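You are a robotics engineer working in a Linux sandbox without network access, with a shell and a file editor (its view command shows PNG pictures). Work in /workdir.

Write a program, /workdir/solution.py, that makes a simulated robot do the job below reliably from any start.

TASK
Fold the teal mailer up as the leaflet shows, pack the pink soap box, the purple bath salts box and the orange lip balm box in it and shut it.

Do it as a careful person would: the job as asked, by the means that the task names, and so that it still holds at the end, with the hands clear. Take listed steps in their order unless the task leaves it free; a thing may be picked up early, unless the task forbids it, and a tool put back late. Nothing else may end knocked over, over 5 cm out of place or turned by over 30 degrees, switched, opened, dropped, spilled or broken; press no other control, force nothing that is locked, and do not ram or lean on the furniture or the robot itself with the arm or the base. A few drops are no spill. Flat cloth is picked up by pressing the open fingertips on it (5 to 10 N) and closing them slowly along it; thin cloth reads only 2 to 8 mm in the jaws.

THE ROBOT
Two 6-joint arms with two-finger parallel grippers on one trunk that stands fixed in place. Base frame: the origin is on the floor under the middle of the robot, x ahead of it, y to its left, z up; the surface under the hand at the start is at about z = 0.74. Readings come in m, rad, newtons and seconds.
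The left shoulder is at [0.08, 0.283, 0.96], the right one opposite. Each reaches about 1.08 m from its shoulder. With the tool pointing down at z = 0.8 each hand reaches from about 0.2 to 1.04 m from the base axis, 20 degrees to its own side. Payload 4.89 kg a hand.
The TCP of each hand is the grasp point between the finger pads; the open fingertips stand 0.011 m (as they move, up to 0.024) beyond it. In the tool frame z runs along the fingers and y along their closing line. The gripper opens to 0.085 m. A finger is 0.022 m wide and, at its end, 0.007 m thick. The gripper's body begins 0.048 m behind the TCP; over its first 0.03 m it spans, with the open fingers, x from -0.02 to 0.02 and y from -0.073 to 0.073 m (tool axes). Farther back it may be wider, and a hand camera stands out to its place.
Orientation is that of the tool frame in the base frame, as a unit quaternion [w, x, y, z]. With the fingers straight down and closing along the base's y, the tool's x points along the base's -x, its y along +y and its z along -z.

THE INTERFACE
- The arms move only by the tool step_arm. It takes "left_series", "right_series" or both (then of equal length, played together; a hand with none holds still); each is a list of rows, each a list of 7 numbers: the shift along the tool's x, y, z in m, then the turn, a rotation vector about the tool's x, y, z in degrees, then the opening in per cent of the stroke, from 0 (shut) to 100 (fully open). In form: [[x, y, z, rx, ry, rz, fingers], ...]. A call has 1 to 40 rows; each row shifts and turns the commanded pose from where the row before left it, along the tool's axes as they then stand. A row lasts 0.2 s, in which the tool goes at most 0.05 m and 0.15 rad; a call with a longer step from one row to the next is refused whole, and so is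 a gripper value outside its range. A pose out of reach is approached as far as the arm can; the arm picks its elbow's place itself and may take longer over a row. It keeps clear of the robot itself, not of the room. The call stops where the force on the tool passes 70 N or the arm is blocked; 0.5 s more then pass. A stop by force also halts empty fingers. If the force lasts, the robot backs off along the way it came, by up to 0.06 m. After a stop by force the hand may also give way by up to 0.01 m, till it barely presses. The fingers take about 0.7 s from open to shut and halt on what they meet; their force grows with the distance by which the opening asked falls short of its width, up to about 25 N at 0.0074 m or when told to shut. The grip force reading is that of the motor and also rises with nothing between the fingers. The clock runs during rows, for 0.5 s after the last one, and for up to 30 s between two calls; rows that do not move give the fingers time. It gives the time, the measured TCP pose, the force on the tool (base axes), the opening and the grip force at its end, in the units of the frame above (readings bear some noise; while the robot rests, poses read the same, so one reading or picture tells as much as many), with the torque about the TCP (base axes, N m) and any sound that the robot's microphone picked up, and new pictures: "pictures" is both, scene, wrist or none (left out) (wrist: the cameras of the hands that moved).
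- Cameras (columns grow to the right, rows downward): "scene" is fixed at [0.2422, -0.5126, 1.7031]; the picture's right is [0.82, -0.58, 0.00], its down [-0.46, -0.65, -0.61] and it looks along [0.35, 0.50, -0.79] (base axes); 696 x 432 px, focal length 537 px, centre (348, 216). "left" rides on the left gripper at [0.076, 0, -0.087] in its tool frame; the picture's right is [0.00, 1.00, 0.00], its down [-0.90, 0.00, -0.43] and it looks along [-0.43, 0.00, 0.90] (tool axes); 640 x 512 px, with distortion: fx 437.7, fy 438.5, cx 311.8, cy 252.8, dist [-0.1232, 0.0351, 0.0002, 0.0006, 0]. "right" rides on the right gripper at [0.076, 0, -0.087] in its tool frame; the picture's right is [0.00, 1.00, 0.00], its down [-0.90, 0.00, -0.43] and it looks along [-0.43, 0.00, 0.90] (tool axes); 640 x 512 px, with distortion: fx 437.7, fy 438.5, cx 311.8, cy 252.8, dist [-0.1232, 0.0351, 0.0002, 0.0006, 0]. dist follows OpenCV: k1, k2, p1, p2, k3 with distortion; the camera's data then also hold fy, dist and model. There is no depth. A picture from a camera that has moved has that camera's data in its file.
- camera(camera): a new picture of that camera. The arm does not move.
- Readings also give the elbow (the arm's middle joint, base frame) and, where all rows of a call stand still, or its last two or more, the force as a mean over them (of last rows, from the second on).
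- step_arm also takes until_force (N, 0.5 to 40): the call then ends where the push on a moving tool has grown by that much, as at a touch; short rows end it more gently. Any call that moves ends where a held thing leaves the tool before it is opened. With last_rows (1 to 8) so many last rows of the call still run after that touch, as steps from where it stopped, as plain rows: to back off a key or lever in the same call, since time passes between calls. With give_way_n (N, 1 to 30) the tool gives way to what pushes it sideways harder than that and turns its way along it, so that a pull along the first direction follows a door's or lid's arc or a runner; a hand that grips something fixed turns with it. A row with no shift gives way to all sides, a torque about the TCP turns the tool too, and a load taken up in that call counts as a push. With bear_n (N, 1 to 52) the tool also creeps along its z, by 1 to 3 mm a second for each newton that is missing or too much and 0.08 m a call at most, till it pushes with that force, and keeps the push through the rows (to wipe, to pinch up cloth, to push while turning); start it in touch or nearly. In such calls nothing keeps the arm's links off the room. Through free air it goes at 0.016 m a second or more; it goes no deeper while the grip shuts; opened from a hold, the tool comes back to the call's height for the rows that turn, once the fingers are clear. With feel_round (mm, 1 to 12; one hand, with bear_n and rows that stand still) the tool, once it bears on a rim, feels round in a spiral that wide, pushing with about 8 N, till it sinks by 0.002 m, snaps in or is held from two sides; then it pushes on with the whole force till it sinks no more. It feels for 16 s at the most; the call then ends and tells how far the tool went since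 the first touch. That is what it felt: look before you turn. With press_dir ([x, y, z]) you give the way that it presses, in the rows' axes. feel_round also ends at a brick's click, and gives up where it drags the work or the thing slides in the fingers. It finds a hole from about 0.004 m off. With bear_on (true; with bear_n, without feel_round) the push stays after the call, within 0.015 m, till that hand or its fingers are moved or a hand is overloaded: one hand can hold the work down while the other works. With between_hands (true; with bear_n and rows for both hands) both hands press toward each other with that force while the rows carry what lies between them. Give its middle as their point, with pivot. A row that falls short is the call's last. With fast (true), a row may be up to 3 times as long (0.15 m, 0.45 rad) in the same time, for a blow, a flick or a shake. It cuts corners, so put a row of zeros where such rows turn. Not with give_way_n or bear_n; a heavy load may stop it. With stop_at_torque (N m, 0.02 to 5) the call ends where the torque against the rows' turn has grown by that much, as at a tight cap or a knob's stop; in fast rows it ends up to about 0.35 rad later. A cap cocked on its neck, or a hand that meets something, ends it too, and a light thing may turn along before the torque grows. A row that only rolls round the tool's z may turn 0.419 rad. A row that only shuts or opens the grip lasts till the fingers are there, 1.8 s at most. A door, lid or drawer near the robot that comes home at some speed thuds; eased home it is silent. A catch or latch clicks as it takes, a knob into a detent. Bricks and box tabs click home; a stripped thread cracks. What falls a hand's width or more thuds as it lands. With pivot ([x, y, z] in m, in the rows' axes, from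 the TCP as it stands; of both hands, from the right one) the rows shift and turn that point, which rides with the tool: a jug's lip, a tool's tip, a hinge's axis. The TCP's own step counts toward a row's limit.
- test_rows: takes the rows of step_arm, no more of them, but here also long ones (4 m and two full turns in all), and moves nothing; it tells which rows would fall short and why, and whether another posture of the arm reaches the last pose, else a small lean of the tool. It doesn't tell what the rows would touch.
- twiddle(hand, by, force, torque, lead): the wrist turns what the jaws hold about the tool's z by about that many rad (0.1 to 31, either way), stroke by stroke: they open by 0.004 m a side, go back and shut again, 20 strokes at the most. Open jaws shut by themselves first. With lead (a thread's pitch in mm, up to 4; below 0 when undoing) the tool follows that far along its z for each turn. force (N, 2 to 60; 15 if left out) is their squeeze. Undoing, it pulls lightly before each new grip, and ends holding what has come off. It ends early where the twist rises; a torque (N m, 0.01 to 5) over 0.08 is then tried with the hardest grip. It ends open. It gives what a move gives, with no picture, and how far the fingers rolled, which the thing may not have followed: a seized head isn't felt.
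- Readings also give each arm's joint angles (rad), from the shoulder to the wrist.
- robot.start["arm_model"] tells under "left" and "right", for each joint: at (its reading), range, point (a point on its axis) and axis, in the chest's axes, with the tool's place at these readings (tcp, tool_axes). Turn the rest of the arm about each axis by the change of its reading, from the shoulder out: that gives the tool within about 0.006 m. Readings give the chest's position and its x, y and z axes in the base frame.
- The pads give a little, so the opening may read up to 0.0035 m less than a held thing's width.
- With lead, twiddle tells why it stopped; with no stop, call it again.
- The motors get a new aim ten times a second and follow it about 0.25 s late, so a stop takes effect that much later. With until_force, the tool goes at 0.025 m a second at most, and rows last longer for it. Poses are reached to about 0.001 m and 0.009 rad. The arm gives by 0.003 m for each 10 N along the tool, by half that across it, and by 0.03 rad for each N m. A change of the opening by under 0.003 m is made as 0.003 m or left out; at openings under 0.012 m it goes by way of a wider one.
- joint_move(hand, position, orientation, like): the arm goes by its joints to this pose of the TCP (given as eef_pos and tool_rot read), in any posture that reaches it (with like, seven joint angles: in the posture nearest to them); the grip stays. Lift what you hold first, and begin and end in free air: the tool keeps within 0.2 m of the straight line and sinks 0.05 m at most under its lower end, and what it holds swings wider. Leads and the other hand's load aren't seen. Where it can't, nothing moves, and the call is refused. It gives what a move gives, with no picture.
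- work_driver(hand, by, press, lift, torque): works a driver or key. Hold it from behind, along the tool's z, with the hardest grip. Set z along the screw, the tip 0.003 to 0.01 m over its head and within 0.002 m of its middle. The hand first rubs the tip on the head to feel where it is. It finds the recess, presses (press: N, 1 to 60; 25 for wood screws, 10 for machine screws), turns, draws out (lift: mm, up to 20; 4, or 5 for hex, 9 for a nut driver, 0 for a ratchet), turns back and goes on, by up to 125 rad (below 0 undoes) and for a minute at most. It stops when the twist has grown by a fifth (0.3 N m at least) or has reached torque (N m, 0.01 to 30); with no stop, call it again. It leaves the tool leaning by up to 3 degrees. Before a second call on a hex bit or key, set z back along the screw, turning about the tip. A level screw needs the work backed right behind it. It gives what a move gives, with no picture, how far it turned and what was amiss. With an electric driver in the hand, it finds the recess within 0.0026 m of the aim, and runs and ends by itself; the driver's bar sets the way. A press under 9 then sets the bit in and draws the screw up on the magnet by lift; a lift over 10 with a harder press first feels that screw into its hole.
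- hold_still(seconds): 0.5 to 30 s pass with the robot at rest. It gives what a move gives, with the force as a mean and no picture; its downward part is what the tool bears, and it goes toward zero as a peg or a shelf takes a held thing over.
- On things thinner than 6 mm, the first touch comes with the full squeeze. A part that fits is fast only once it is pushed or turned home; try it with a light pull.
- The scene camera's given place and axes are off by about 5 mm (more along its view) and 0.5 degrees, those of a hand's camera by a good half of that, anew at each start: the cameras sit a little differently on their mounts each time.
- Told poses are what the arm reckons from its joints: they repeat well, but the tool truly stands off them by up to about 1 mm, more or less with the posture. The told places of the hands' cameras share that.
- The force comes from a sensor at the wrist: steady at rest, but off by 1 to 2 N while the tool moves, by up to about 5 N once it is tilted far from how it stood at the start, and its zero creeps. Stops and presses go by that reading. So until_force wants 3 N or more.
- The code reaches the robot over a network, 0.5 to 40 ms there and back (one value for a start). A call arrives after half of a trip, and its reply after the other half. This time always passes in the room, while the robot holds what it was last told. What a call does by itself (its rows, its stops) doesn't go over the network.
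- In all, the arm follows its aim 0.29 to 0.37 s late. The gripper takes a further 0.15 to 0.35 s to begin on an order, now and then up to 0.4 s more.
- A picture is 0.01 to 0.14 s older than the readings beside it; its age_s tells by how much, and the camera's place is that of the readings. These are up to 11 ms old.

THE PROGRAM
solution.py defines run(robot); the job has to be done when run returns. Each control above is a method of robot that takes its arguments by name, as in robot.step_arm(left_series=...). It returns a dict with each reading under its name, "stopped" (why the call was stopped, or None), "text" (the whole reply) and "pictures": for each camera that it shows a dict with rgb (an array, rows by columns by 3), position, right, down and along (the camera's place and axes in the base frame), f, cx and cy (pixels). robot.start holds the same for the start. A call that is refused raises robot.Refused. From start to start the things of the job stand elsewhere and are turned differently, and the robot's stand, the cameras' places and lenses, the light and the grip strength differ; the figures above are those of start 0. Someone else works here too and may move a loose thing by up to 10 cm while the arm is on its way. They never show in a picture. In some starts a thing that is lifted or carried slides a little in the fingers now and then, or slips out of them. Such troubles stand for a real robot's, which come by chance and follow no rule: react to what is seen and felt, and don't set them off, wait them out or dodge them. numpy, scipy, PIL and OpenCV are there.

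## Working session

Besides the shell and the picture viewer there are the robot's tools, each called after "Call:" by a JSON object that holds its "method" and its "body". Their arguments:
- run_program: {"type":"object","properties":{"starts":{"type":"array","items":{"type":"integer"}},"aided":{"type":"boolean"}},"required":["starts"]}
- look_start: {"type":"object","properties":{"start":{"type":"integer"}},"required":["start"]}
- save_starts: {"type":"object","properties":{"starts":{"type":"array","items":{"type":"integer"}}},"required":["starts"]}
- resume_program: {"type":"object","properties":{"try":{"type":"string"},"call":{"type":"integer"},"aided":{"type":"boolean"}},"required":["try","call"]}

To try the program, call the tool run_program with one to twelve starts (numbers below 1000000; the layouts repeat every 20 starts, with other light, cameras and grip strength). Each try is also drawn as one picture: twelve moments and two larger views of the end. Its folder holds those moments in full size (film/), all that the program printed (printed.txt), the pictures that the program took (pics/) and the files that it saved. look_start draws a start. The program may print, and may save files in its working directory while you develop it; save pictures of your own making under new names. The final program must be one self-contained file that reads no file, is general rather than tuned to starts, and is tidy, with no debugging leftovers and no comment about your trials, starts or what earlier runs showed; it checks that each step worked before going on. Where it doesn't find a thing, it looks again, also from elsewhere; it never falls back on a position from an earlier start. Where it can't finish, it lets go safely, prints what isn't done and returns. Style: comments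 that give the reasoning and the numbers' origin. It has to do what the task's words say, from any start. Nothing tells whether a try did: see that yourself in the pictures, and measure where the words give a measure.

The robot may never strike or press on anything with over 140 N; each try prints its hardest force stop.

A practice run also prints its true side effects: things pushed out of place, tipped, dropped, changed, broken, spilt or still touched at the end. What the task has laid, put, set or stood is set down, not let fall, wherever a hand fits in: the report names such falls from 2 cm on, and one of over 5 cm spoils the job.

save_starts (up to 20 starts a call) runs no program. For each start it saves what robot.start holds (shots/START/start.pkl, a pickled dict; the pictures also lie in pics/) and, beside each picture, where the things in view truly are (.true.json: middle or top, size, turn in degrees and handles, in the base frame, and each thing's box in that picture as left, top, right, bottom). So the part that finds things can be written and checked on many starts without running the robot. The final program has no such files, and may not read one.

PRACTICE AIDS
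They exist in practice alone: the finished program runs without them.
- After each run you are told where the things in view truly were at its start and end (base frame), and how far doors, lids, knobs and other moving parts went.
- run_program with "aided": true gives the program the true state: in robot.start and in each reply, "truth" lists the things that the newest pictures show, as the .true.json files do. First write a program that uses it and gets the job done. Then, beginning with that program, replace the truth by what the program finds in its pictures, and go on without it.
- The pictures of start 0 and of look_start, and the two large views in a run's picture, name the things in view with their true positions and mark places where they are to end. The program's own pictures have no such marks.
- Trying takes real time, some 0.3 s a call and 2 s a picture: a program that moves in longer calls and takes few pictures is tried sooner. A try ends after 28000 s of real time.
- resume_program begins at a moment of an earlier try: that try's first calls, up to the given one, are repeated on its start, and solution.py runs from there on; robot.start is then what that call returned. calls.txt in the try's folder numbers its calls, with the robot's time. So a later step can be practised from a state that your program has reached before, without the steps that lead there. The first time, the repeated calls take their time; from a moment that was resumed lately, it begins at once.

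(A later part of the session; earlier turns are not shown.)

```bash
cd /workdir; cat src/1_head.py src/2_model.py src/3_vision.py
```

```text
"""Fold the teal mailer, pack the three small boxes in it and shut it.

The mailer is modelled as a tree of flat panels on hinges. After every step both hand cameras
look at it, the model is fitted to the pictures, and the step is repeated unless its hinge
stands as it should. One hand always holds the light mailer while the other one folds.

Lengths are in mm and angles in degrees. The room frame is the base frame with z = 0 on the
table. The mailer's frame has its origin under the middle of the floor panel, u to the mailer's
right and v toward the lid.
"""
import re
from collections import Counter, namedtuple
from itertools import product

import cv2
import numpy as np
from scipy.spatial import cKDTree
from scipy.spatial.distance import cdist
from scipy.spatial.transform import Rotation

TABLE = 740.0                      # height of the table top in the base frame
LEFT, RIGHT = 'left', 'right'
SIDE = {LEFT: -1, RIGHT: 1}        # sign of u on a hand's own side of the mailer
OTHER = {LEFT: RIGHT, RIGHT: LEFT}
U, V, Z = np.eye(3)


class Blocked(Exception):
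    """A move ended early: something was in the way, or the pose was out of reach."""


class GiveUp(Exception):
    """A step did not work in several attempts."""


# ------------------------------------------------------------------ small geometry

def sin(a):
    return np.sin(np.radians(a))


def cos(a):
    return np.cos(np.radians(a))


def bearing(d):
    return np.degrees(np.arctan2(d[1], d[0]))


def nearest(a, b, period):
    """The angle a, shifted by whole periods to lie closest to b."""
    return b + (a - b + period / 2) % period - period / 2


def unit(v):
    return v / np.maximum(np.linalg.norm(v, axis=-1, keepdims=True), 1e-9)


def turn(axis, angle):
    return cv2.Rodrigues(np.radians(angle) * np.asarray(axis, float))[0]


def steps(a, b, size):
    """Values from a (left out) to b, no further apart than size."""
    return np.linspace(a, b, int(np.ceil(abs(b - a) / size)) + 1)[1:]


def grid(*axes):
    return np.stack(np.meshgrid(*axes, indexing='ij'), -1).reshape(-1, len(axes))


# ------------------------------------------------------------------ the mailer and the boxes
# All sizes were measured in rectified hand-camera pictures of the flat blank and of the boxes.

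CARD = 3.0                         # thickness; the hinges lie in the middle of the card
Panel = namedtuple('Panel', 'parent hinge outward outline')
Item = namedtuple('Item', 'length width height tint')

# tint: least and greatest [log(red/green), log(blue/green)] of a box's main colour, less the wood's
ITEMS = {'purple bath salts box': Item(70, 46, 18, ((-0.08, 0.42), (0.07, 0.75))),
         'orange lip balm box': Item(66, 30, 18, ((0.12, -0.65), (0.36, 0.06))),
         'pink soap box': Item(70, 46, 20, ((0.07, 0.22), (0.30, 0.46)))}


def make_panels():
    """The panels of the flat blank, parents first; outlines run anticlockwise."""
    def both(half):
        return half + [(-u, v) for u, v in half[::-1]]

    panels = {
        'floor': Panel(None, None, None, both([(93.3, -56.5), (93.3, 56.5)])),
        'front wall': Panel('floor', 56.5, -V, both([(4, -111), (11, -121.5), (90, -121.5), (90, -56.5)])),
        'back wall': Panel('floor', 56.5, V, both([(90, 56.5), (90, 121.5)])),
        'lid': Panel('back wall', 121.5, V, both([(82, 121.5), (82, 231)])),
        'flap': Panel('lid', 231, V, both([(77.5, 231), (77.5, 268), (75.8, 276.4), (71, 283.5),
                                           (64, 288.3), (55.5, 290)]))}
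    ear = [(90, 60), (139, 60), (142.5, 64), (142.5, 103.7), (117, 118), (90, 119.5)]
    wing = [(82, 124), (92, 125.5), (102, 130), (112, 138), (124, 151), (138, 171), (138, 204.6), (82, 224.5)]
    for side, s in SIDE.items():
        for name, parent, outline in (
                ('outer wall', 'floor', [(93.3, -58), (158.3, -58), (158.3, 58), (93.3, 58)]),
                ('wall top', side + ' outer wall', [(158.3, -54), (165.2, -54), (165.2, 54), (158.3, 54)]),
                ('inner wall', side + ' wall top', [(165.2, -54), (228.7, -51), (228.7, 51), (165.2, 54)]),
                ('back ear', 'back wall', ear),
                ('front ear', 'front wall', [(u, -v) for u, v in ear[::-1]]),
                ('wing', 'lid', wing)):
            panels[f'{side} {name}'] = Panel(parent, min(u for u, _ in outline), s * U,
                                             [(s * u, v) for u, v in outline[::s]])
    return panels


PANELS = make_panels()
NAMES = list(PANELS)
HINGES = NAMES[1:]
MAP_ORIGIN = np.array([250, 140])  # where the mailer's origin lies in PANEL_MAP
PANEL_MAP = np.full((450, 500), -1, np.int16)   # the flat blank at 1 mm a cell: index of the panel
for _index, _panel in enumerate(PANELS.values()):
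    cv2.fillPoly(PANEL_MAP, [np.int32((_panel.outline + MAP_ORIGIN) * 8)], _index, shift=3)


def panel_at(flat):
    column, row = np.rint(np.clip(flat[..., :2] + MAP_ORIGIN, 0, (499, 449))).astype(int).T
    return PANEL_MAP[row, column].T


def outline_samples(spacing=5):
    """Points along all outlines: panel, place, direction, and the hinge they lie on (0: a cut edge)."""
    rows = []
    for index, panel in enumerate(PANELS.values()):
        corners = np.c_[panel.outline, np.full(len(panel.outline), CARD / 2)]
        for a, b in zip(corners, np.roll(corners, -1, 0)):
            count, along = max(1, int(np.linalg.norm(b - a) / spacing)), unit(b - a)
            for place in a + np.outer((np.arange(count) + 0.5) / count, b - a):
                beyond = panel_at(place + 1.5 * np.cross(along, Z))
                joined = beyond >= 0 and (PANELS[NAMES[beyond]].parent == NAMES[index]
                                          or panel.parent == NAMES[beyond])
                rows.append((index, place, along, max(index, beyond) if joined else 0))
    return [np.array(column) for column in zip(*rows)]


EDGE_PANEL, EDGE_PLACE, EDGE_ALONG, EDGE_HINGE = outline_samples()
SPOT_PLACE = grid(np.arange(-240, 241, 20), np.arange(-110, 291, 20), [CARD / 2])
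SPOT_PLACE = SPOT_PLACE[panel_at(SPOT_PLACE) >= 0]      # points spread evenly over the card
SPOT_PANEL = panel_at(SPOT_PLACE)


def panel_frames(state):
    """Rotation and shift that take each panel from the flat blank to its place in the room."""
    turns, shifts = [turn(Z, state['yaw'])], [np.array([state['x'], state['y'], 0.0])]
    for name in HINGES:
        panel = PANELS[name]
        parent = NAMES.index(panel.parent)
        fold = turn((panel.outward[1], -panel.outward[0], 0), state[name])
        hinge = panel.hinge * panel.outward + CARD / 2 * Z
        turns.append(turns[parent] @ fold)
        shifts.append(turns[parent] @ (hinge - fold @ hinge) + shifts[parent])
    return np.array(turns), np.array(shifts)


def folded(frames, panels, flat):
    """Places in the room of points of the flat blank."""
    return np.einsum('nij,nj->ni', frames[0][panels], flat) + frames[1][panels]


def behind_card(frames, eye, points, own=-1):
    """Which points a panel (other than their own) hides from the eye."""
    turns, shifts = frames
    start = np.einsum('kji,kj->ki', turns, eye - shifts)[:, None]
    way = (points - eye) @ turns
    share = (CARD / 2 - start[..., 2]) / np.where(np.abs(way[..., 2]) < 1e-6, 1e-6, way[..., 2])
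    index = np.arange(len(NAMES))[:, None]
    hit = panel_at(start + share[..., None] * way) == index
    return (hit & (share > 0) & (share < 1) & (index != own)).any(0)


# ------------------------------------------------------------------ pictures
# A state is a dict of numbers: 'x', 'y', 'yaw', an angle for each hinge, and under (hand, 0..5)
# the shift and turn by which that hand's camera sits off its told place.

MOUNT_SPREAD = {(hand, k): 3.0 if k < 3 else 0.3 for hand in SIDE for k in range(6)}   # as told


def pose_of(state):
    return np.array([state['x'], state['y'], state['yaw']])


class View:
    """One picture of a hand camera, taken with the fingers shut."""

    def __init__(self, hand, picture):
        self.hand = hand
        self.eye = np.asarray(picture['position']) * 1000 - TABLE * Z
        self.axes = np.column_stack([picture[k] for k in ('right', 'down', 'along')])
        self.focal = np.array([picture['f'], picture.get('fy', picture['f'])])
        self.centre = np.array([picture['cx'], picture['cy']])
        self.dist = picture.get('dist', np.zeros(5))
        rgb = cv2.GaussianBlur(picture['rgb'].astype(np.float32), (0, 0), 0.8)
        red, green, blue = np.moveaxis(rgb, -1, 0)
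        self.log = np.log(rgb + 8)
        self.tint = self.log[..., [0, 2]] - self.log[..., [1]]

        # The own gripper covers the picture below this line (in focal lengths from the centre).
        rows, columns = np.indices(red.shape)
        self.clear = (rows - self.centre[1]) / self.focal[1] < np.interp(
            np.abs(columns - self.centre[0]) / self.focal[0], [0.1, 0.17, 0.32, 0.8], [0.05, 0.26, 0.26, 0.57])
        self.clear[:2] = self.clear[:, :2] = self.clear[:, -2:] = False

        # Ratios of the colours hold in light and shade: the card reads 0.4 to 0.8, wood about -0.3.
        self.tealness = np.clip((np.minimum(green, blue) - red) / (np.maximum(green, blue) + 6), -0.3, 0.6)
        self.teal = (self.tealness > 0.25) & (np.abs(self.tint[..., 1] + 0.05) < 0.22) & self.clear
        # Dull or dark places may be the other hand, and say nothing about what lies behind it.
        dull = (np.ptp(rgb, axis=-1) < 0.15 * rgb.max(-1) + 5) | (rgb.max(-1) < 50)
        self.vote = np.where(self.teal, 1, np.where(dull | ~self.clear, 0, -1)).astype(np.float32)

        # The table is the warmest large thing in view. Taking tint and brightness against it
        # removes the colour cast and the exposure.
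        warmth = (red - blue) * self.clear
        table = warmth >= 0.75 * np.percentile(warmth, 97)
        self.tint -= np.median(self.tint[table], 0)
        self.lit = self.clear & (self.log[..., 0] > np.median(self.log[table][:, 0]) - 0.55)
        self.wood = self.lit & (np.abs(self.tint[..., 0]) < 0.09) & (np.abs(self.tint[..., 1]) < 0.13)

    def pose(self, state):
        mount = np.array([state[self.hand, k] for k in range(6)])
        return self.eye + self.axes @ mount[:3], self.axes @ turn(mount[3:], 1)

    def project(self, points, state):
        eye, axes = self.pose(state)
        seen = (points - eye) @ axes
        x, y = np.moveaxis(np.clip(seen[..., :2] / np.maximum(seen[..., 2:], 1), -1.5, 1.5), -1, 0)
        k1, k2, p1, p2, k3 = self.dist
        r2 = x * x + y * y
        scale = 1 + r2 * (k1 + r2 * (k2 + r2 * k3))
        return self.centre + self.focal * np.stack([x * scale + 2 * p1 * x * y + p2 * (r2 + 2 * x * x),
                                                    y * scale + 2 * p2 * x * y + p1 * (r2 + 2 * y * y)], -1)

    @staticmethod
    def pick(image, pixels):
        """The image's values at the nearest pixels, or at its border for those outside."""
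        index = np.rint(np.clip(pixels, 0, (image.shape[1] - 1, image.shape[0] - 1))).astype(int)
        return image[index[..., 1], index[..., 0]]

    def crossings(self, points, along, state, offsets, on_card):
        """Look across edges. Gives their pixels, their inward normals, and for each of the offsets
        along the normal how much the picture looks like such an edge there (0 to 1)."""
        pixels = self.project(points, state)
        tangent = unit(self.project(points + along, state) - pixels)
        normal = tangent[:, ::-1] * (1, -1)
        places = np.float32(pixels[:, None] + offsets[:, None] * normal[:, None])

        def slope(image):
            return sum(sign * cv2.remap(image, np.float32(places + (sign * normal + aside * tangent)[:, None]),
                                        None, cv2.INTER_LINEAR, borderMode=cv2.BORDER_REPLICATE)
                       for sign in (1, -1) for aside in (-1.5, 0, 1.5)) / 3

        if on_card:     # either the teal begins there, or one teal face meets a lighter or darker one
            teal_there = self.pick(self.tealness, places + 2 * normal[:, None]) > 0.2
            strength = np.maximum(slope(self.tealness), 0) + 0.6 * np.abs(slope(self.log)[..., 1]) * teal_there
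        else:
            strength = np.linalg.norm(slope(self.log), axis=-1)
        return pixels, normal, strength / (strength + 0.15) * self.pick(self.clear, places)


def fit_edges(state, spread, views, outline, on_card, reaches):
    """Adjust the numbers named in spread (with how far off each may be) till the outline lies on the
    edges in the pictures. Each round searches a shorter way (reaches, in pixels) across the edges."""
    names, sigma = list(spread), np.array(list(spread.values()), float)
    start, change = dict(state), np.zeros(len(spread))

    def changed(by):
        return {**start, **{name: start[name] + d for name, d in zip(names, by * sigma)}}

    for reach in reaches:
        state, offsets, matches, weights = changed(change), np.linspace(-reach, reach, 8 * reach + 1), [], []
        for view in views:
            place, along = outline(state, view.pose(state)[0])
            if len(along):
                pixels, normal, strength = view.crossings(place(state), along, state, offsets, on_card)
                best = np.argmax(strength * (1 - 0.15 * (offsets / reach) ** 2), 1)
                matches.append((view, place, pixels + offsets[best, None] * normal, normal))
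                weights.append(np.clip(strength.max(1) - 0.15, 0, 1) * (np.abs(offsets[best]) < reach))
        if not matches:
            break

        def misses(by):
            trial = changed(by)
            return np.concatenate([((view.project(place(trial), trial) - target) * normal).sum(1)
                                   for view, place, target, normal in matches])

        miss = misses(change)
        slopes = np.column_stack([(misses(change + 0.01 * e) - miss) / 0.01 for e in np.eye(len(names))])
        step = np.zeros(len(names))
        for tolerance in (reach / 2, reach / 3, reach / 4, reach / 4):    # wrong matches lose their say
            weight = np.concatenate(weights) / (1 + ((miss + slopes @ step) / tolerance) ** 2) ** 2
            step = -np.linalg.solve(slopes.T * weight @ slopes + np.eye(len(names)),
                                    slopes.T * weight @ miss + change)
        change += step
    return changed(change)


# ------------------------------------------------------------------ finding the mailer

def mailer_outline(state, eye, among=True):
    """The edges of the card that the eye sees, on the faces that are turned toward it."""
    frames = panel_frames(state)
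    middle = folded(frames, EDGE_PANEL, EDGE_PLACE)
    facing = np.sign(((eye - middle) * frames[0][EDGE_PANEL, :, 2]).sum(1))
    flat = EDGE_PLACE + facing[:, None] * CARD / 2 * Z
    bend = np.array([0] + [state[name] for name in HINGES])[EDGE_HINGE]
    shows = among & ((EDGE_HINGE == 0) | (facing * bend < -30))     # a crease shows from its outside
    shows[shows] = ~behind_card(frames, eye, folded(frames, EDGE_PANEL, flat)[shows], EDGE_PANEL[shows])
    panels, flat = EDGE_PANEL[shows], flat[shows]
    along = np.einsum('nij,nj->ni', frames[0][panels], EDGE_ALONG[shows]) * facing[shows, None]
    return (lambda trial: folded(panel_frames(trial), panels, flat)), along


def search_pose(state, views, span, spin):
    """The pose within span (mm) and spin (degrees) that puts most of the card on teal pixels."""
    spots = folded(panel_frames({**state, 'x': 0, 'y': 0, 'yaw': 0}), SPOT_PANEL, SPOT_PLACE)
    best = np.array([[state['x'], state['y'], state['yaw']]])
    for pitch, every, keep in ((24, 4, 6), (8, 2, 2), (3, 1, 1)):
        shifts, spins = (np.arange(-round(a), round(a) + 1) for a in (span / pitch, 3 * spin / pitch))
        poses = (best[:, None] + grid(shifts, shifts, spins / 3) * pitch).reshape(-1, 3)
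        scores = []
        for yaw in np.unique(poses[:, 2]):
            same = poses[poses[:, 2] == yaw]
            points = (same * (1, 1, 0))[:, None] + spots[::every] @ turn(Z, yaw).T
            votes = sum(view.pick(view.vote, view.project(points, state)) for view in views)
            scores.append(np.c_[same, votes.sum(1)])
        scores = np.vstack(scores)
        best, span, spin = scores[np.argsort(-scores[:, 3])[:keep], :3], pitch, pitch / 3
    return {**state, **dict(zip(('x', 'y', 'yaw'), best[0]))}


def on_teal(state, views):
    """The share of the card that falls on teal pixels: low if the model is not where the mailer is."""
    spots = folded(panel_frames(state), SPOT_PANEL, SPOT_PLACE)
    votes = np.concatenate([view.pick(view.vote, view.project(spots, state)) for view in views])
    return (votes > 0).sum() / max((votes != 0).sum(), 60)


POSE_SPREAD = {'x': 10, 'y': 10, 'yaw': 5}


def follow_mailer(state, expected, views, span, spin):
    state = search_pose({**state, **expected}, views, span, spin)
    state = fit_edges(state, POSE_SPREAD, views, mailer_outline, True, (10, 6, 3, 2))
    return state if on_teal(state, views) > 0.75 else None


# ------------------------------------------------------------------ finding the boxes

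def item_edges(item, spacing=4):
    """Points on a box's top rim and on its foot: place, direction, and the side's outward normal."""
    rows = []
    for out, reach, half in ((U, item.length, item.width), (V, item.width, item.length)):
        for sign in (1, -1):
            along = np.cross(Z, sign * out)
            for s in np.arange(-half / 2 + 3, half / 2 - 2, spacing):
                place = sign * out * reach / 2 + s * along
                rows += [(place + item.height * Z, along, 0 * Z), (place, along, sign * out)]
    return [np.array(column) for column in zip(*rows)]


def find_item(item, views, state, around, span):
    """Pose (x, y, yaw) of a box within span of a place, or None."""
    masks = [np.float32(((view.tint > item.tint[0]) & (view.tint < item.tint[1])).all(-1) & view.lit)
             for view in views]
    card = panel_frames(state)

    # First the patch of its colour, seen at the height of its top.
    ticks = np.arange(-span, span + 1, 3.0)
    cells = grid(around[0] + ticks, around[1] + ticks, [item.height])
    patches = [view.pick(mask, view.project(cells, state)) for view, mask in zip(views, masks)]
    cover = cv2.GaussianBlur(np.max(patches, 0).reshape(len(ticks), -1), (0, 0), 3.5)
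    if cover.max() < 0.3:
        return None
    middle = cells[np.argmax(cover)] * (1, 1, 0)

    # Then the rectangle of its top, which has to have edges all round and that colour within.
    place, along, outward = item_edges(item)
    rim = ~outward.any(1)
    inside = grid(*(np.linspace(-0.42, 0.42, 6) * size for size in item[:2]), [item.height])
    shifts = middle + grid(np.arange(-20, 21, 2.0), np.arange(-20, 21, 2.0), [0])
    best = (-1, None)
    for yaw in range(0, 180, 5):
        axes, score = turn(Z, yaw), np.zeros(len(shifts))
        for view, mask in zip(views, masks):
            def values(image, points):
                return view.pick(image, view.project(shifts[:, None] + points @ axes.T, state))
            across = 2 * np.cross(along[rim], Z)
            jump = np.linalg.norm(values(view.log, place[rim] + across) - values(view.log, place[rim] - across), axis=-1)
            score += (jump / (jump + 0.25) * values(view.clear, place[rim])).mean(1) + 0.7 * values(mask, inside).mean(1)
        if score.max() > best[0]:
            best = score.max(), dict(zip('xyz', shifts[np.argmax(score)]), yaw=yaw)

    def outline(pose, eye):
        def placed(trial, points=place):
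            return points @ turn(Z, trial['yaw']).T + (trial['x'], trial['y'], trial['z'])
        axes = turn(Z, pose['yaw'])
        shows = rim | ((unit(eye - placed(pose)) * (outward @ axes.T)).sum(1) > 0.15)
        shows &= ~behind_card(card, eye, placed(pose) + 2 * CARD * Z * ~rim[:, None])
        return (lambda trial: placed(trial, place[shows])), along[shows] @ axes.T

    pose = fit_edges({**state, **best[1]}, {'x': 5, 'y': 5, 'z': 1, 'yaw': 5}, views, outline, False, (5, 3, 2))
    return pose_of(pose)


# ------------------------------------------------------------------ the table

class Table:
    """Where the table ends, and how far each place on it is from anything that is not to be moved."""
    X, Y = np.arange(150, 1200, 5.0), np.arange(-700, 800, 5.0)

    def __init__(self, views, state, boxes):
        cells = grid(self.X, self.Y, [0])
        shape = len(self.X), len(self.Y)
        wood = np.any([view.pick(view.wood, view.project(cells, state)) for view in views], 0)
        wood = cv2.morphologyEx(np.uint8(wood).reshape(shape), cv2.MORPH_OPEN, np.ones((5, 5)))
        # The blank and the boxes, with their shadows, lie on table as well.
        flat = (cells - (state['x'], state['y'], 0)) @ turn(Z, state['yaw'])
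        covered = cv2.dilate(np.uint8(panel_at(flat) >= 0).reshape(shape), np.ones((7, 7)))
        for pose in boxes:
            covered |= (np.hypot(cells[:, 0] - pose[0], cells[:, 1] - pose[1]) < 65).reshape(shape)
        labels = cv2.connectedComponents(wood | covered)[1]
        free = labels == np.argmax(np.bincount(labels[covered > 0]))
        wood = free & (wood > 0)

        self.front = np.percentile(self.X[wood.argmax(0)[wood.any(0)]], 30)
        self.wall = np.percentile(self.Y[::-1][wood[:, ::-1].argmax(1)[wood.any(1)]], 70)
        # Before the front edge there is air: the blank may hang over it, the fingers pass.
        free |= (self.X < self.front + 20)[:, None]
        free &= self.Y < self.wall
        self.room = 5 * cv2.distanceTransform(np.uint8(free), cv2.DIST_L2, 5)

    def clearance(self, points):
        return View.pick(self.room, (points[..., 1::-1] - (self.Y[0], self.X[0])) / 5)
```

```bash
cd /workdir; cat src/4_hands.py src/5_ways.py
```

```text
# ------------------------------------------------------------------ moving the hands

# A waypoint: the point between the fingertips' ends, the tool's axes, the opening. None: as before.
Pose = namedtuple('Pose', 'tip axes width', defaults=(None, None, None))
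STROKE = 85.0


def tip_length(width):
    """From the TCP to the fingertips' ends. The fingers swing on 57.3 mm links, which gives the
    told 11 mm when open and 24 mm when shut."""
    return np.sqrt(57.3 ** 2 - (width / 2 - 5.4) ** 2) - 32.7


def swing_between(a, b):
    """The shortest rotation vector (degrees) that takes direction a to direction b."""
    across = np.cross(a, b)
    return unit(across) * np.degrees(np.arctan2(np.linalg.norm(across), a @ b))


def tool(camera, lean_u=0, lean_v=0):
    """Axes of a tool that points down, its camera toward the bearing `camera`, its upper end leaning
    toward +u and +v. The fingers close across the camera's bearing."""
    down = -unit(np.array([np.tan(np.radians(lean_u)), np.tan(np.radians(lean_v)), 1]))
    return turn(swing_between(-Z, down), 1) @ turn(Z, camera) @ np.diag([1.0, -1.0, -1.0])


def leaning(camera, lean):
    """The same, leaning by `lean` toward the side of its camera."""
    return turn(np.cross(Z, turn(Z, camera) @ U), lean) @ tool(camera)


def looking_at(target, eye):
    """The shut hand with its camera at eye. The part of the picture that the fingers leave free has
    its middle 17 degrees off the tool's axis; the target is put there."""
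    back = np.subtract(eye, target)
    axes = leaning(bearing(back), 90 - bearing((np.hypot(*back[:2]), back[2])) - 17)
    return Pose(eye + axes @ (-76, 0, 87 + tip_length(0)), axes, 0)


class Hands:
    """Turns waypoints into the rows of step_arm, and keeps track of what the arms were told."""

    def __init__(self, robot):
        self.robot, self.reading = robot, robot.start
        self.clicked = False
        self.width = {hand: min(self.opening(hand), STROKE) for hand in SIDE}
        self.aim = {hand: self.measured(hand) for hand in SIDE}
        self.work_in()

    def work_in(self, x=0, y=0, yaw=0):
        """Choose the frame of waypoints and readings; the room's if none is given."""
        self.origin, self.frame = np.array([x, y, 0.0]), turn(Z, yaw)

    def measured(self, hand):
        return (np.asarray(self.reading[hand + '_eef_pos']) * 1000 - TABLE * Z,
                Rotation.from_quat(np.roll(self.reading[hand + '_tool_rot'], -1)).as_matrix())

    def opening(self, hand):
        return self.reading[hand + '_width'] * 1000

    def force(self, hand):
        return self.reading[hand + '_force'] @ self.frame

    def tip(self, hand, felt=False):
        """Where the fingertips were told to be, or (felt) where they are."""
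        tcp, axes = self.measured(hand) if felt else self.aim[hand]
        return (tcp + axes[:, 2] * tip_length(self.width[hand]) - self.origin) @ self.frame

    def rows(self, hand, start, goal, count):
        """Rows from one pose (in the room) to the next, and the pose after each."""
        swing, roll = self.split_turn(hand, start.axes, goal.axes)
        rows, poses = [], [start]
        for share in np.arange(1, count + 1) / count:
            old = poses[-1]
            new = Pose(start.tip + share * (goal.tip - start.tip),
                       turn(swing, share) @ start.axes @ turn(Z, roll * share),
                       start.width + share * (goal.width - start.width))
            shift = (self.tcp(new) - self.tcp(old)) @ old.axes / 1000
            spin = Rotation.from_matrix(old.axes.T @ new.axes).as_rotvec(degrees=True)
            rows.append([*shift.tolist(), *spin.tolist(), float(np.clip(100 * new.width / STROKE, 0, 100))])
            poses.append(new)
        return rows, poses[1:]

    @staticmethod
    def tcp(pose):
        return pose.tip - pose.axes[:, 2] * tip_length(pose.width)

    @staticmethod
    def split_turn(hand, start, goal):
        """A turn as a swing of the tool's axis and a roll about it. The last joint ends where the
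        camera points ahead and a little inward, so the roll goes the way that does not pass there."""
        swing = swing_between(start[:, 2], goal[:, 2])
        roll = bearing((turn(swing, 1) @ start).T @ goal[:, 0])
        middle = 180 + 30 * SIDE[hand]
        before, after = (nearest(bearing(turn(swing_between(axes[:, 2], -Z), 1) @ axes[:, 0]), middle, 360)
                         for axes in (start, goal))
        return swing, nearest(roll, before - after, 360)

    def move(self, hand, way, **options):
        return self.move_both({hand: way}, **options)

    def move_both(self, ways, step=40, bear=None, stay=False, touch=None, carrying=False):
        """Go through the waypoints, at most `step` a row. bear: (force, direction) to press with
        meanwhile, and to stay with afterwards. touch: force at which to stop; tells whether it did."""
        now = {hand: Pose(self.origin + self.frame @ self.tip(hand), self.aim[hand][1], self.width[hand])
               for hand in ways}
        rows, poses, legs = {hand: [] for hand in ways}, {hand: [] for hand in ways}, []
        for leg in range(max(map(len, ways.values()))):
            goals, count = {}, 1
            for hand, way in ways.items():
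                old, (tip, axes, width) = now[hand], way[min(leg, len(way) - 1)]
                new = goals[hand] = Pose(old.tip if tip is None else self.origin + self.frame @ tip,
                                         old.axes if axes is None else self.frame @ axes,
                                         old.width if width is None else width)
                swing, roll = self.split_turn(hand, old.axes, new.axes)
                angle, length = np.hypot(np.linalg.norm(swing), roll), np.linalg.norm(new.tip - old.tip)
                travel = length + 0.45 * angle + abs(tip_length(new.width) - tip_length(old.width))
                # A row may move the TCP by 50 mm and turn it by 8.6 degrees. Sinking by 18 mm a row,
                # the arm stops softly enough on anything that should not be there.
                sinking = old.tip[2] - new.tip[2] if new.tip[2] < 200 else 0
                count = max(count, int(np.ceil(max(length / step, angle / 8, travel / 48, sinking / 18) - 1e-6)))
            for hand in ways:
                more_rows, more_poses = self.rows(hand, now[hand], goals[hand], count)
                rows[hand] += more_rows
                poses[hand] += more_poses
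            now, legs = goals, legs + [leg] * count

        options = {'until_force': touch} if touch else {}
        if bear:
            axes = self.aim[next(iter(ways))][1]
            options = {'bear_n': bear[0], 'press_dir': (self.frame @ bear[1] @ axes).tolist(), 'bear_on': stay}
        for first in range(0, len(legs), 40):
            self.call(self.robot.step_arm, **{hand + '_series': rows[hand][first:first + 40] for hand in ways},
                      **options)
            stopped = self.reading['stopped'] or ''
            fell_short = 'as far as' in self.reading['text']
            row = re.search(r'row (\d+)', stopped)
            last = min(first + (int(row[1]) if row else 40), len(legs)) - 1
            for hand in ways:
                pose = poses[hand][last]
                self.aim[hand], self.width[hand] = (self.tcp(pose), pose.axes), pose.width
            for hand in SIDE if stopped else ways:
                self.correct_aim(hand, always=bool(bear or stopped or fell_short))
            if 'left the tool' in stopped and not carrying:     # card that came off the fingers
                rest = {hand: way[min(legs[last], len(way) - 1):] for hand, way in ways.items()}
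                rest = {hand: [Pose(way[0].tip, *self.kept(ways[hand], legs[last]))] + way[1:]
                        for hand, way in rest.items()}
                return self.move_both(rest, step, bear, stay, touch)
            if touch and stopped and 'left the tool' not in stopped:
                return True
            if stopped or fell_short:
                raise Blocked(stopped or 'out of reach')
        return False

    @staticmethod
    def kept(way, leg):
        """The axes and the opening that hold at a waypoint."""
        return [next((pose[k] for pose in way[leg::-1] if pose[k] is not None), None) for k in (1, 2)]

    def correct_aim(self, hand, always):
        """Pressing and stops shift the arm's aim. It lies beyond the measured pose by the arm's give:
        0.18 mm a newton across the tool and twice that along it."""
        tcp, axes = self.measured(hand)
        force = np.asarray(self.reading[hand + '_force'])
        aim, (told, told_axes) = tcp - 0.18 * (force + axes[:, 2] * (axes[:, 2] @ force)), self.aim[hand]
        free = np.linalg.norm(force) < 3
        askew = np.degrees(Rotation.from_matrix(told_axes.T @ axes).magnitude()) > (1 if free else 4)
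        self.aim[hand] = (aim if always or (free and np.linalg.norm(aim - told) > 1.5) else told,
                          axes if askew else told_axes)

    def call(self, control, **arguments):
        self.reading = control(**arguments)
        self.clicked |= 'click' in self.reading['text']

    def grip(self, hand, width):
        self.call(self.robot.step_arm, **{hand + '_series': [[0] * 6 + [100 * min(width, STROKE) / STROKE]]})
        self.width[hand] = min(width, STROKE)

    def press(self, hand, force, rows=4, direction=-Z, stay=True):
        self.move(hand, [Pose()] * rows, bear=(force, direction), stay=stay)

    def wait(self, seconds):
        self.call(self.robot.hold_still, seconds=seconds)

    def hold(self, hand, place, axes, width, force=35, brace=0):
        """Press the fingertips on the card at place, and keep them there. The arm's give also pushes
        them sideways, which would make the card creep: that push is taken out, or set to brace (N, along v)."""
        tip = place + (width / 2 * abs(axes[2, 1]) + 11 * abs(axes[2, 0])) * Z    # the lowest corner touches
        self.move(hand, [Pose(tip + 30 * Z, axes, width), Pose(tip + 12 * Z), Pose(tip + 3 * Z)], step=30)
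        self.press(hand, force)
        for _ in range(2):
            aside = self.force(hand) * (1, 1, 0) + brace * V
            if np.linalg.norm(aside) < 2.5:
                break
            self.move(hand, [Pose(self.tip(hand) + aside / 4), Pose(), Pose()], bear=(force, -Z), stay=True)

    def rising(self, hand, height):
        """Waypoints that first take all load off the fingertips and then go straight up."""
        tip = self.tip(hand, felt=True)
        return [Pose(tip + Z), Pose(tip + 5 * Z), Pose(tip + max(height - tip[2], 5) * Z)]

    def picture(self, hand):
        return View(hand, self.robot.camera(camera=hand)['pictures'][hand])


# ------------------------------------------------------------------ the fingers' ways round the card
# A crease resists with about 1 N m for each metre of its length, and when let go it keeps only
# about 0.56 of the greatest angle it was bent to. So every panel is bent far beyond its place.

class Swing:
    """A panel that turns up about a level hinge, and the poses of a finger at its free edge."""

    def __init__(self, hinge, outward, radius, camera):
        self.hinge, self.outward, self.radius, self.camera = hinge + CARD / 2 * Z, outward, radius, camera

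    def toward(self, angle):
        return self.outward * cos(angle) + Z * sin(angle)

    def edge(self, angle, inward):
        return self.hinge + self.radius * self.toward(angle) + inward * self.toward(angle + 90)

    def against_edge(self, angle):
        """Shut fingertips (5 mm to a side) with their outer face on the edge's upper corner."""
        return self.edge(angle, CARD / 2) - CARD * Z + 5 * self.outward

    def under_edge(self, keys, angle):
        """The edge lies on the inner face of one open finger. keys: rows of (angle, the tool's tilt,
        how far the finger reaches past the edge, the opening)."""
        angles, *columns = zip(*keys)
        tilt, depth, width = (np.interp(angle, angles, column) for column in columns)
        end = self.edge(angle, -CARD / 2) - depth * self.toward(max(angle, 90 - tilt))
        return Pose(end + width / 2 * self.toward(180 - tilt), tool(self.camera, *tilt * self.outward[:2]), width)

    def arc(self, keys, start, end, size):
        return [self.under_edge(keys, angle) for angle in steps(start, end, size)]

    def outside(self, keys, angle):
        """The same pose, drawn back till the fingertip passes the edge on its way down or up."""
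        tip, axes, width = self.under_edge(keys, angle)
        overlap = (self.edge(angle, -CARD / 2) - tip) @ self.outward + width / 2 * axes[2, 2]
        return Pose(tip + (max(overlap, 0) + 7) * self.outward, axes, width)


def ear_pose(side, end, wall, angle):
    """Shut fingers that push an ear to an angle. end is 1 at the back wall and -1 at the front wall."""
    up, inward = end * cos(wall) * V + sin(wall) * Z, cos(wall) * Z - end * sin(wall) * V
    radius, stand_off = np.interp(angle, (0, 60), (42, 37)), np.interp(angle, (0, 60), (13, 10))
    tip = (np.array([90 * side, 56.5 * end, CARD / 2]) + 30 * up
           + radius * (side * cos(angle) * U + sin(angle) * inward)
           + stand_off * (side * sin(angle) * U - cos(angle) * inward))
    if end > 0:     # the lid's wing stands right above a back ear: lean out and forward to pass it
        camera, out, back = (np.interp(angle, (-15, 30, 60, 100, 142), column) for column in
                             ((90, 75, 60, 40, 30), (44, 44, 40, 32, 20), (0, -9, -20, -28, -28)))
    else:
        camera, out, back = 90, np.interp(angle, (0, 60), (8, 15)), 0
    return Pose(tip, tool(-90 + side * camera, side * out, back), 0)


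def flat_dir(angle):
    return np.array([cos(angle), sin(angle)])


SIDE_HINGE = np.array([93.3, CARD / 2])    # (distance from the middle, height) of an outer wall's hinge
PALM_LEAN = 32                     # the fingers are longer than a wall is high: leaning so, the palm reaches its top


def side_pose(side, place, tilt, width, lean=0):
    """A hand astride a side wall. It tilts outward, and leans along the wall toward the robot."""
    return Pose(np.array([side * place[0], lean / 3, place[1]]), turn(U, lean) @ tool(-90, side * tilt), width)


def raise_pose(side, angle):
    """Shut fingers that carry the three panels of a side wall (131 mm, as they curl) up by the free edge."""
    depth = np.interp(angle, (12, 25, 92), (24, 27, 22))
    return side_pose(side, SIDE_HINGE + 131 * flat_dir(angle) + CARD / 2 * flat_dir(angle - 90)
                     - depth * flat_dir(max(angle, 65)) + np.interp(angle, (50, 70), (11, 7)) * flat_dir(-25), 25, 0)


def roll_pose(side, roll):
    """The inner finger rolls the inner wall over by an angle, while the outer one backs the outer wall."""
    hinge = SIDE_HINGE + 65 * flat_dir(91) + 6.9 * flat_dir(91 + min(roll, 90))
    contact = hinge + np.interp(roll, (60, 172), (42, 44)) * flat_dir(91 + roll) + CARD / 2 * flat_dir(1 + roll)
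    tilt = np.interp(roll, (60, 100, 150), (25, 22, 0))
    # Until the panel lies square to the finger, the finger's outer corner touches it, 5 mm further in.
    inner = contact + np.interp(roll, (70, 110), (5, 0)) * flat_dir(-tilt)
    width = (np.interp(roll, (0, 15), (0, 1)) * max(0, (96.5 - inner[0]) / cos(tilt))
             + np.interp(roll, (0, 15, 60, 90), (0, 8, 8, 0)))
    return side_pose(side, inner + width / 2 * flat_dir(-tilt), tilt, width, np.interp(roll, (133, 160), (0, PALM_LEAN)))


def chamfer_pose(side, front, back):
    """A fingertip on the middle of each ear's slanted corner, with the walls at these angles. It lies
    38 mm out on the ear and 55.5 mm up the wall; the tips touch 5 mm outside the opening.
    The hand leans 3 degrees away from the wing above."""
    ends = np.array([(97.5 * side, end * (56.5 + 55.5 * cos(wall) - 38 * sin(wall)), CARD / 2 + 55.5 * sin(wall) + 38 * cos(wall))
                     for end, wall in ((-1, front), (1, back))])
    across = ends[1] - ends[0]
    return Pose(ends.mean(0), tool(-90 + 90 * side, 0, -bearing(across[1:]) - 3), np.linalg.norm(across) - 10)


def lid_dir(angle):
    """Straight up at 0, toward the front wall at 90."""
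    return cos(angle) * Z - sin(angle) * V


class Lid:
    """Poses at the lid, its wings and its flap. Lid angles here count from the vertical."""
    LENGTH, FLAP = 109.5, 59.0

    def __init__(self, state):
        back = state['back wall']
        self.hinge = (56.5 + 65 * cos(back)) * V + (CARD / 2 + 65 * sin(back)) * Z
        self.angle = back - 90 + state['lid']

    def wing_pose(self, side, angle):
        """Shut fingers low on a wing's outer face, where the push bends the lid's hinge least."""
        inward = lid_dir(self.angle + 90)
        tip = (self.hinge + 82 * side * U + 50 * lid_dir(self.angle)
               + 41 * (side * cos(angle) * U + sin(angle) * inward)
               + 10.5 * (side * sin(angle) * U - cos(angle) * inward))
        lean = np.degrees(np.arctan(np.tan(np.radians(25)) * np.array([side * sin(angle), cos(angle)])))
        return Pose(tip, tool(-90 + side * (180 - max(angle, 15)), *lean), 0)

    def flap_pose(self, angle):
        """Shut fingertips on the flap's edge. Pushing along the lid bends the flap and not the lid."""
        radius = np.interp(angle, (60, 100), (self.FLAP, 52))
        tip = (self.hinge - 20 * U + self.LENGTH * lid_dir(self.angle) + radius * lid_dir(self.angle + angle)
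               + CARD / 2 * abs(sin(self.angle + angle)) * Z)
        return Pose(tip, tool(-90, 0, -np.interp(angle, (50, 110), (0, 25))), 0)

    def corner_pose(self, lid, flap, lag=0, radius=36, slack=0):
        """One finger behind the lid and one on the flap, so that the opening sets the flap's angle.
        The tool leans with the lid, less lag."""
        on_flap = radius * lid_dir(lid + flap) + CARD / 2 * lid_dir(lid + flap - 90)
        width = (on_flap @ lid_dir(lid + 90) + CARD / 2) / cos(lag)
        tip = self.hinge - 10 * U + self.LENGTH * lid_dir(lid) + on_flap - (width - slack) / 2 * lid_dir(lid - lag + 90)
        return Pose(tip, tool(-180, 0, lag - lid), width + slack)

    def press_pose(self, lid, lean, width, radius=82):
        """The rear finger on the lid, the other one clear before the front wall."""
        tip = (self.hinge - 10 * U + radius * lid_dir(lid) + CARD / 2 * lid_dir(lid - 90)
               + width / 2 * lid_dir(lean + 90))
        return Pose(tip, tool(-180, 0, -lean), width)
```

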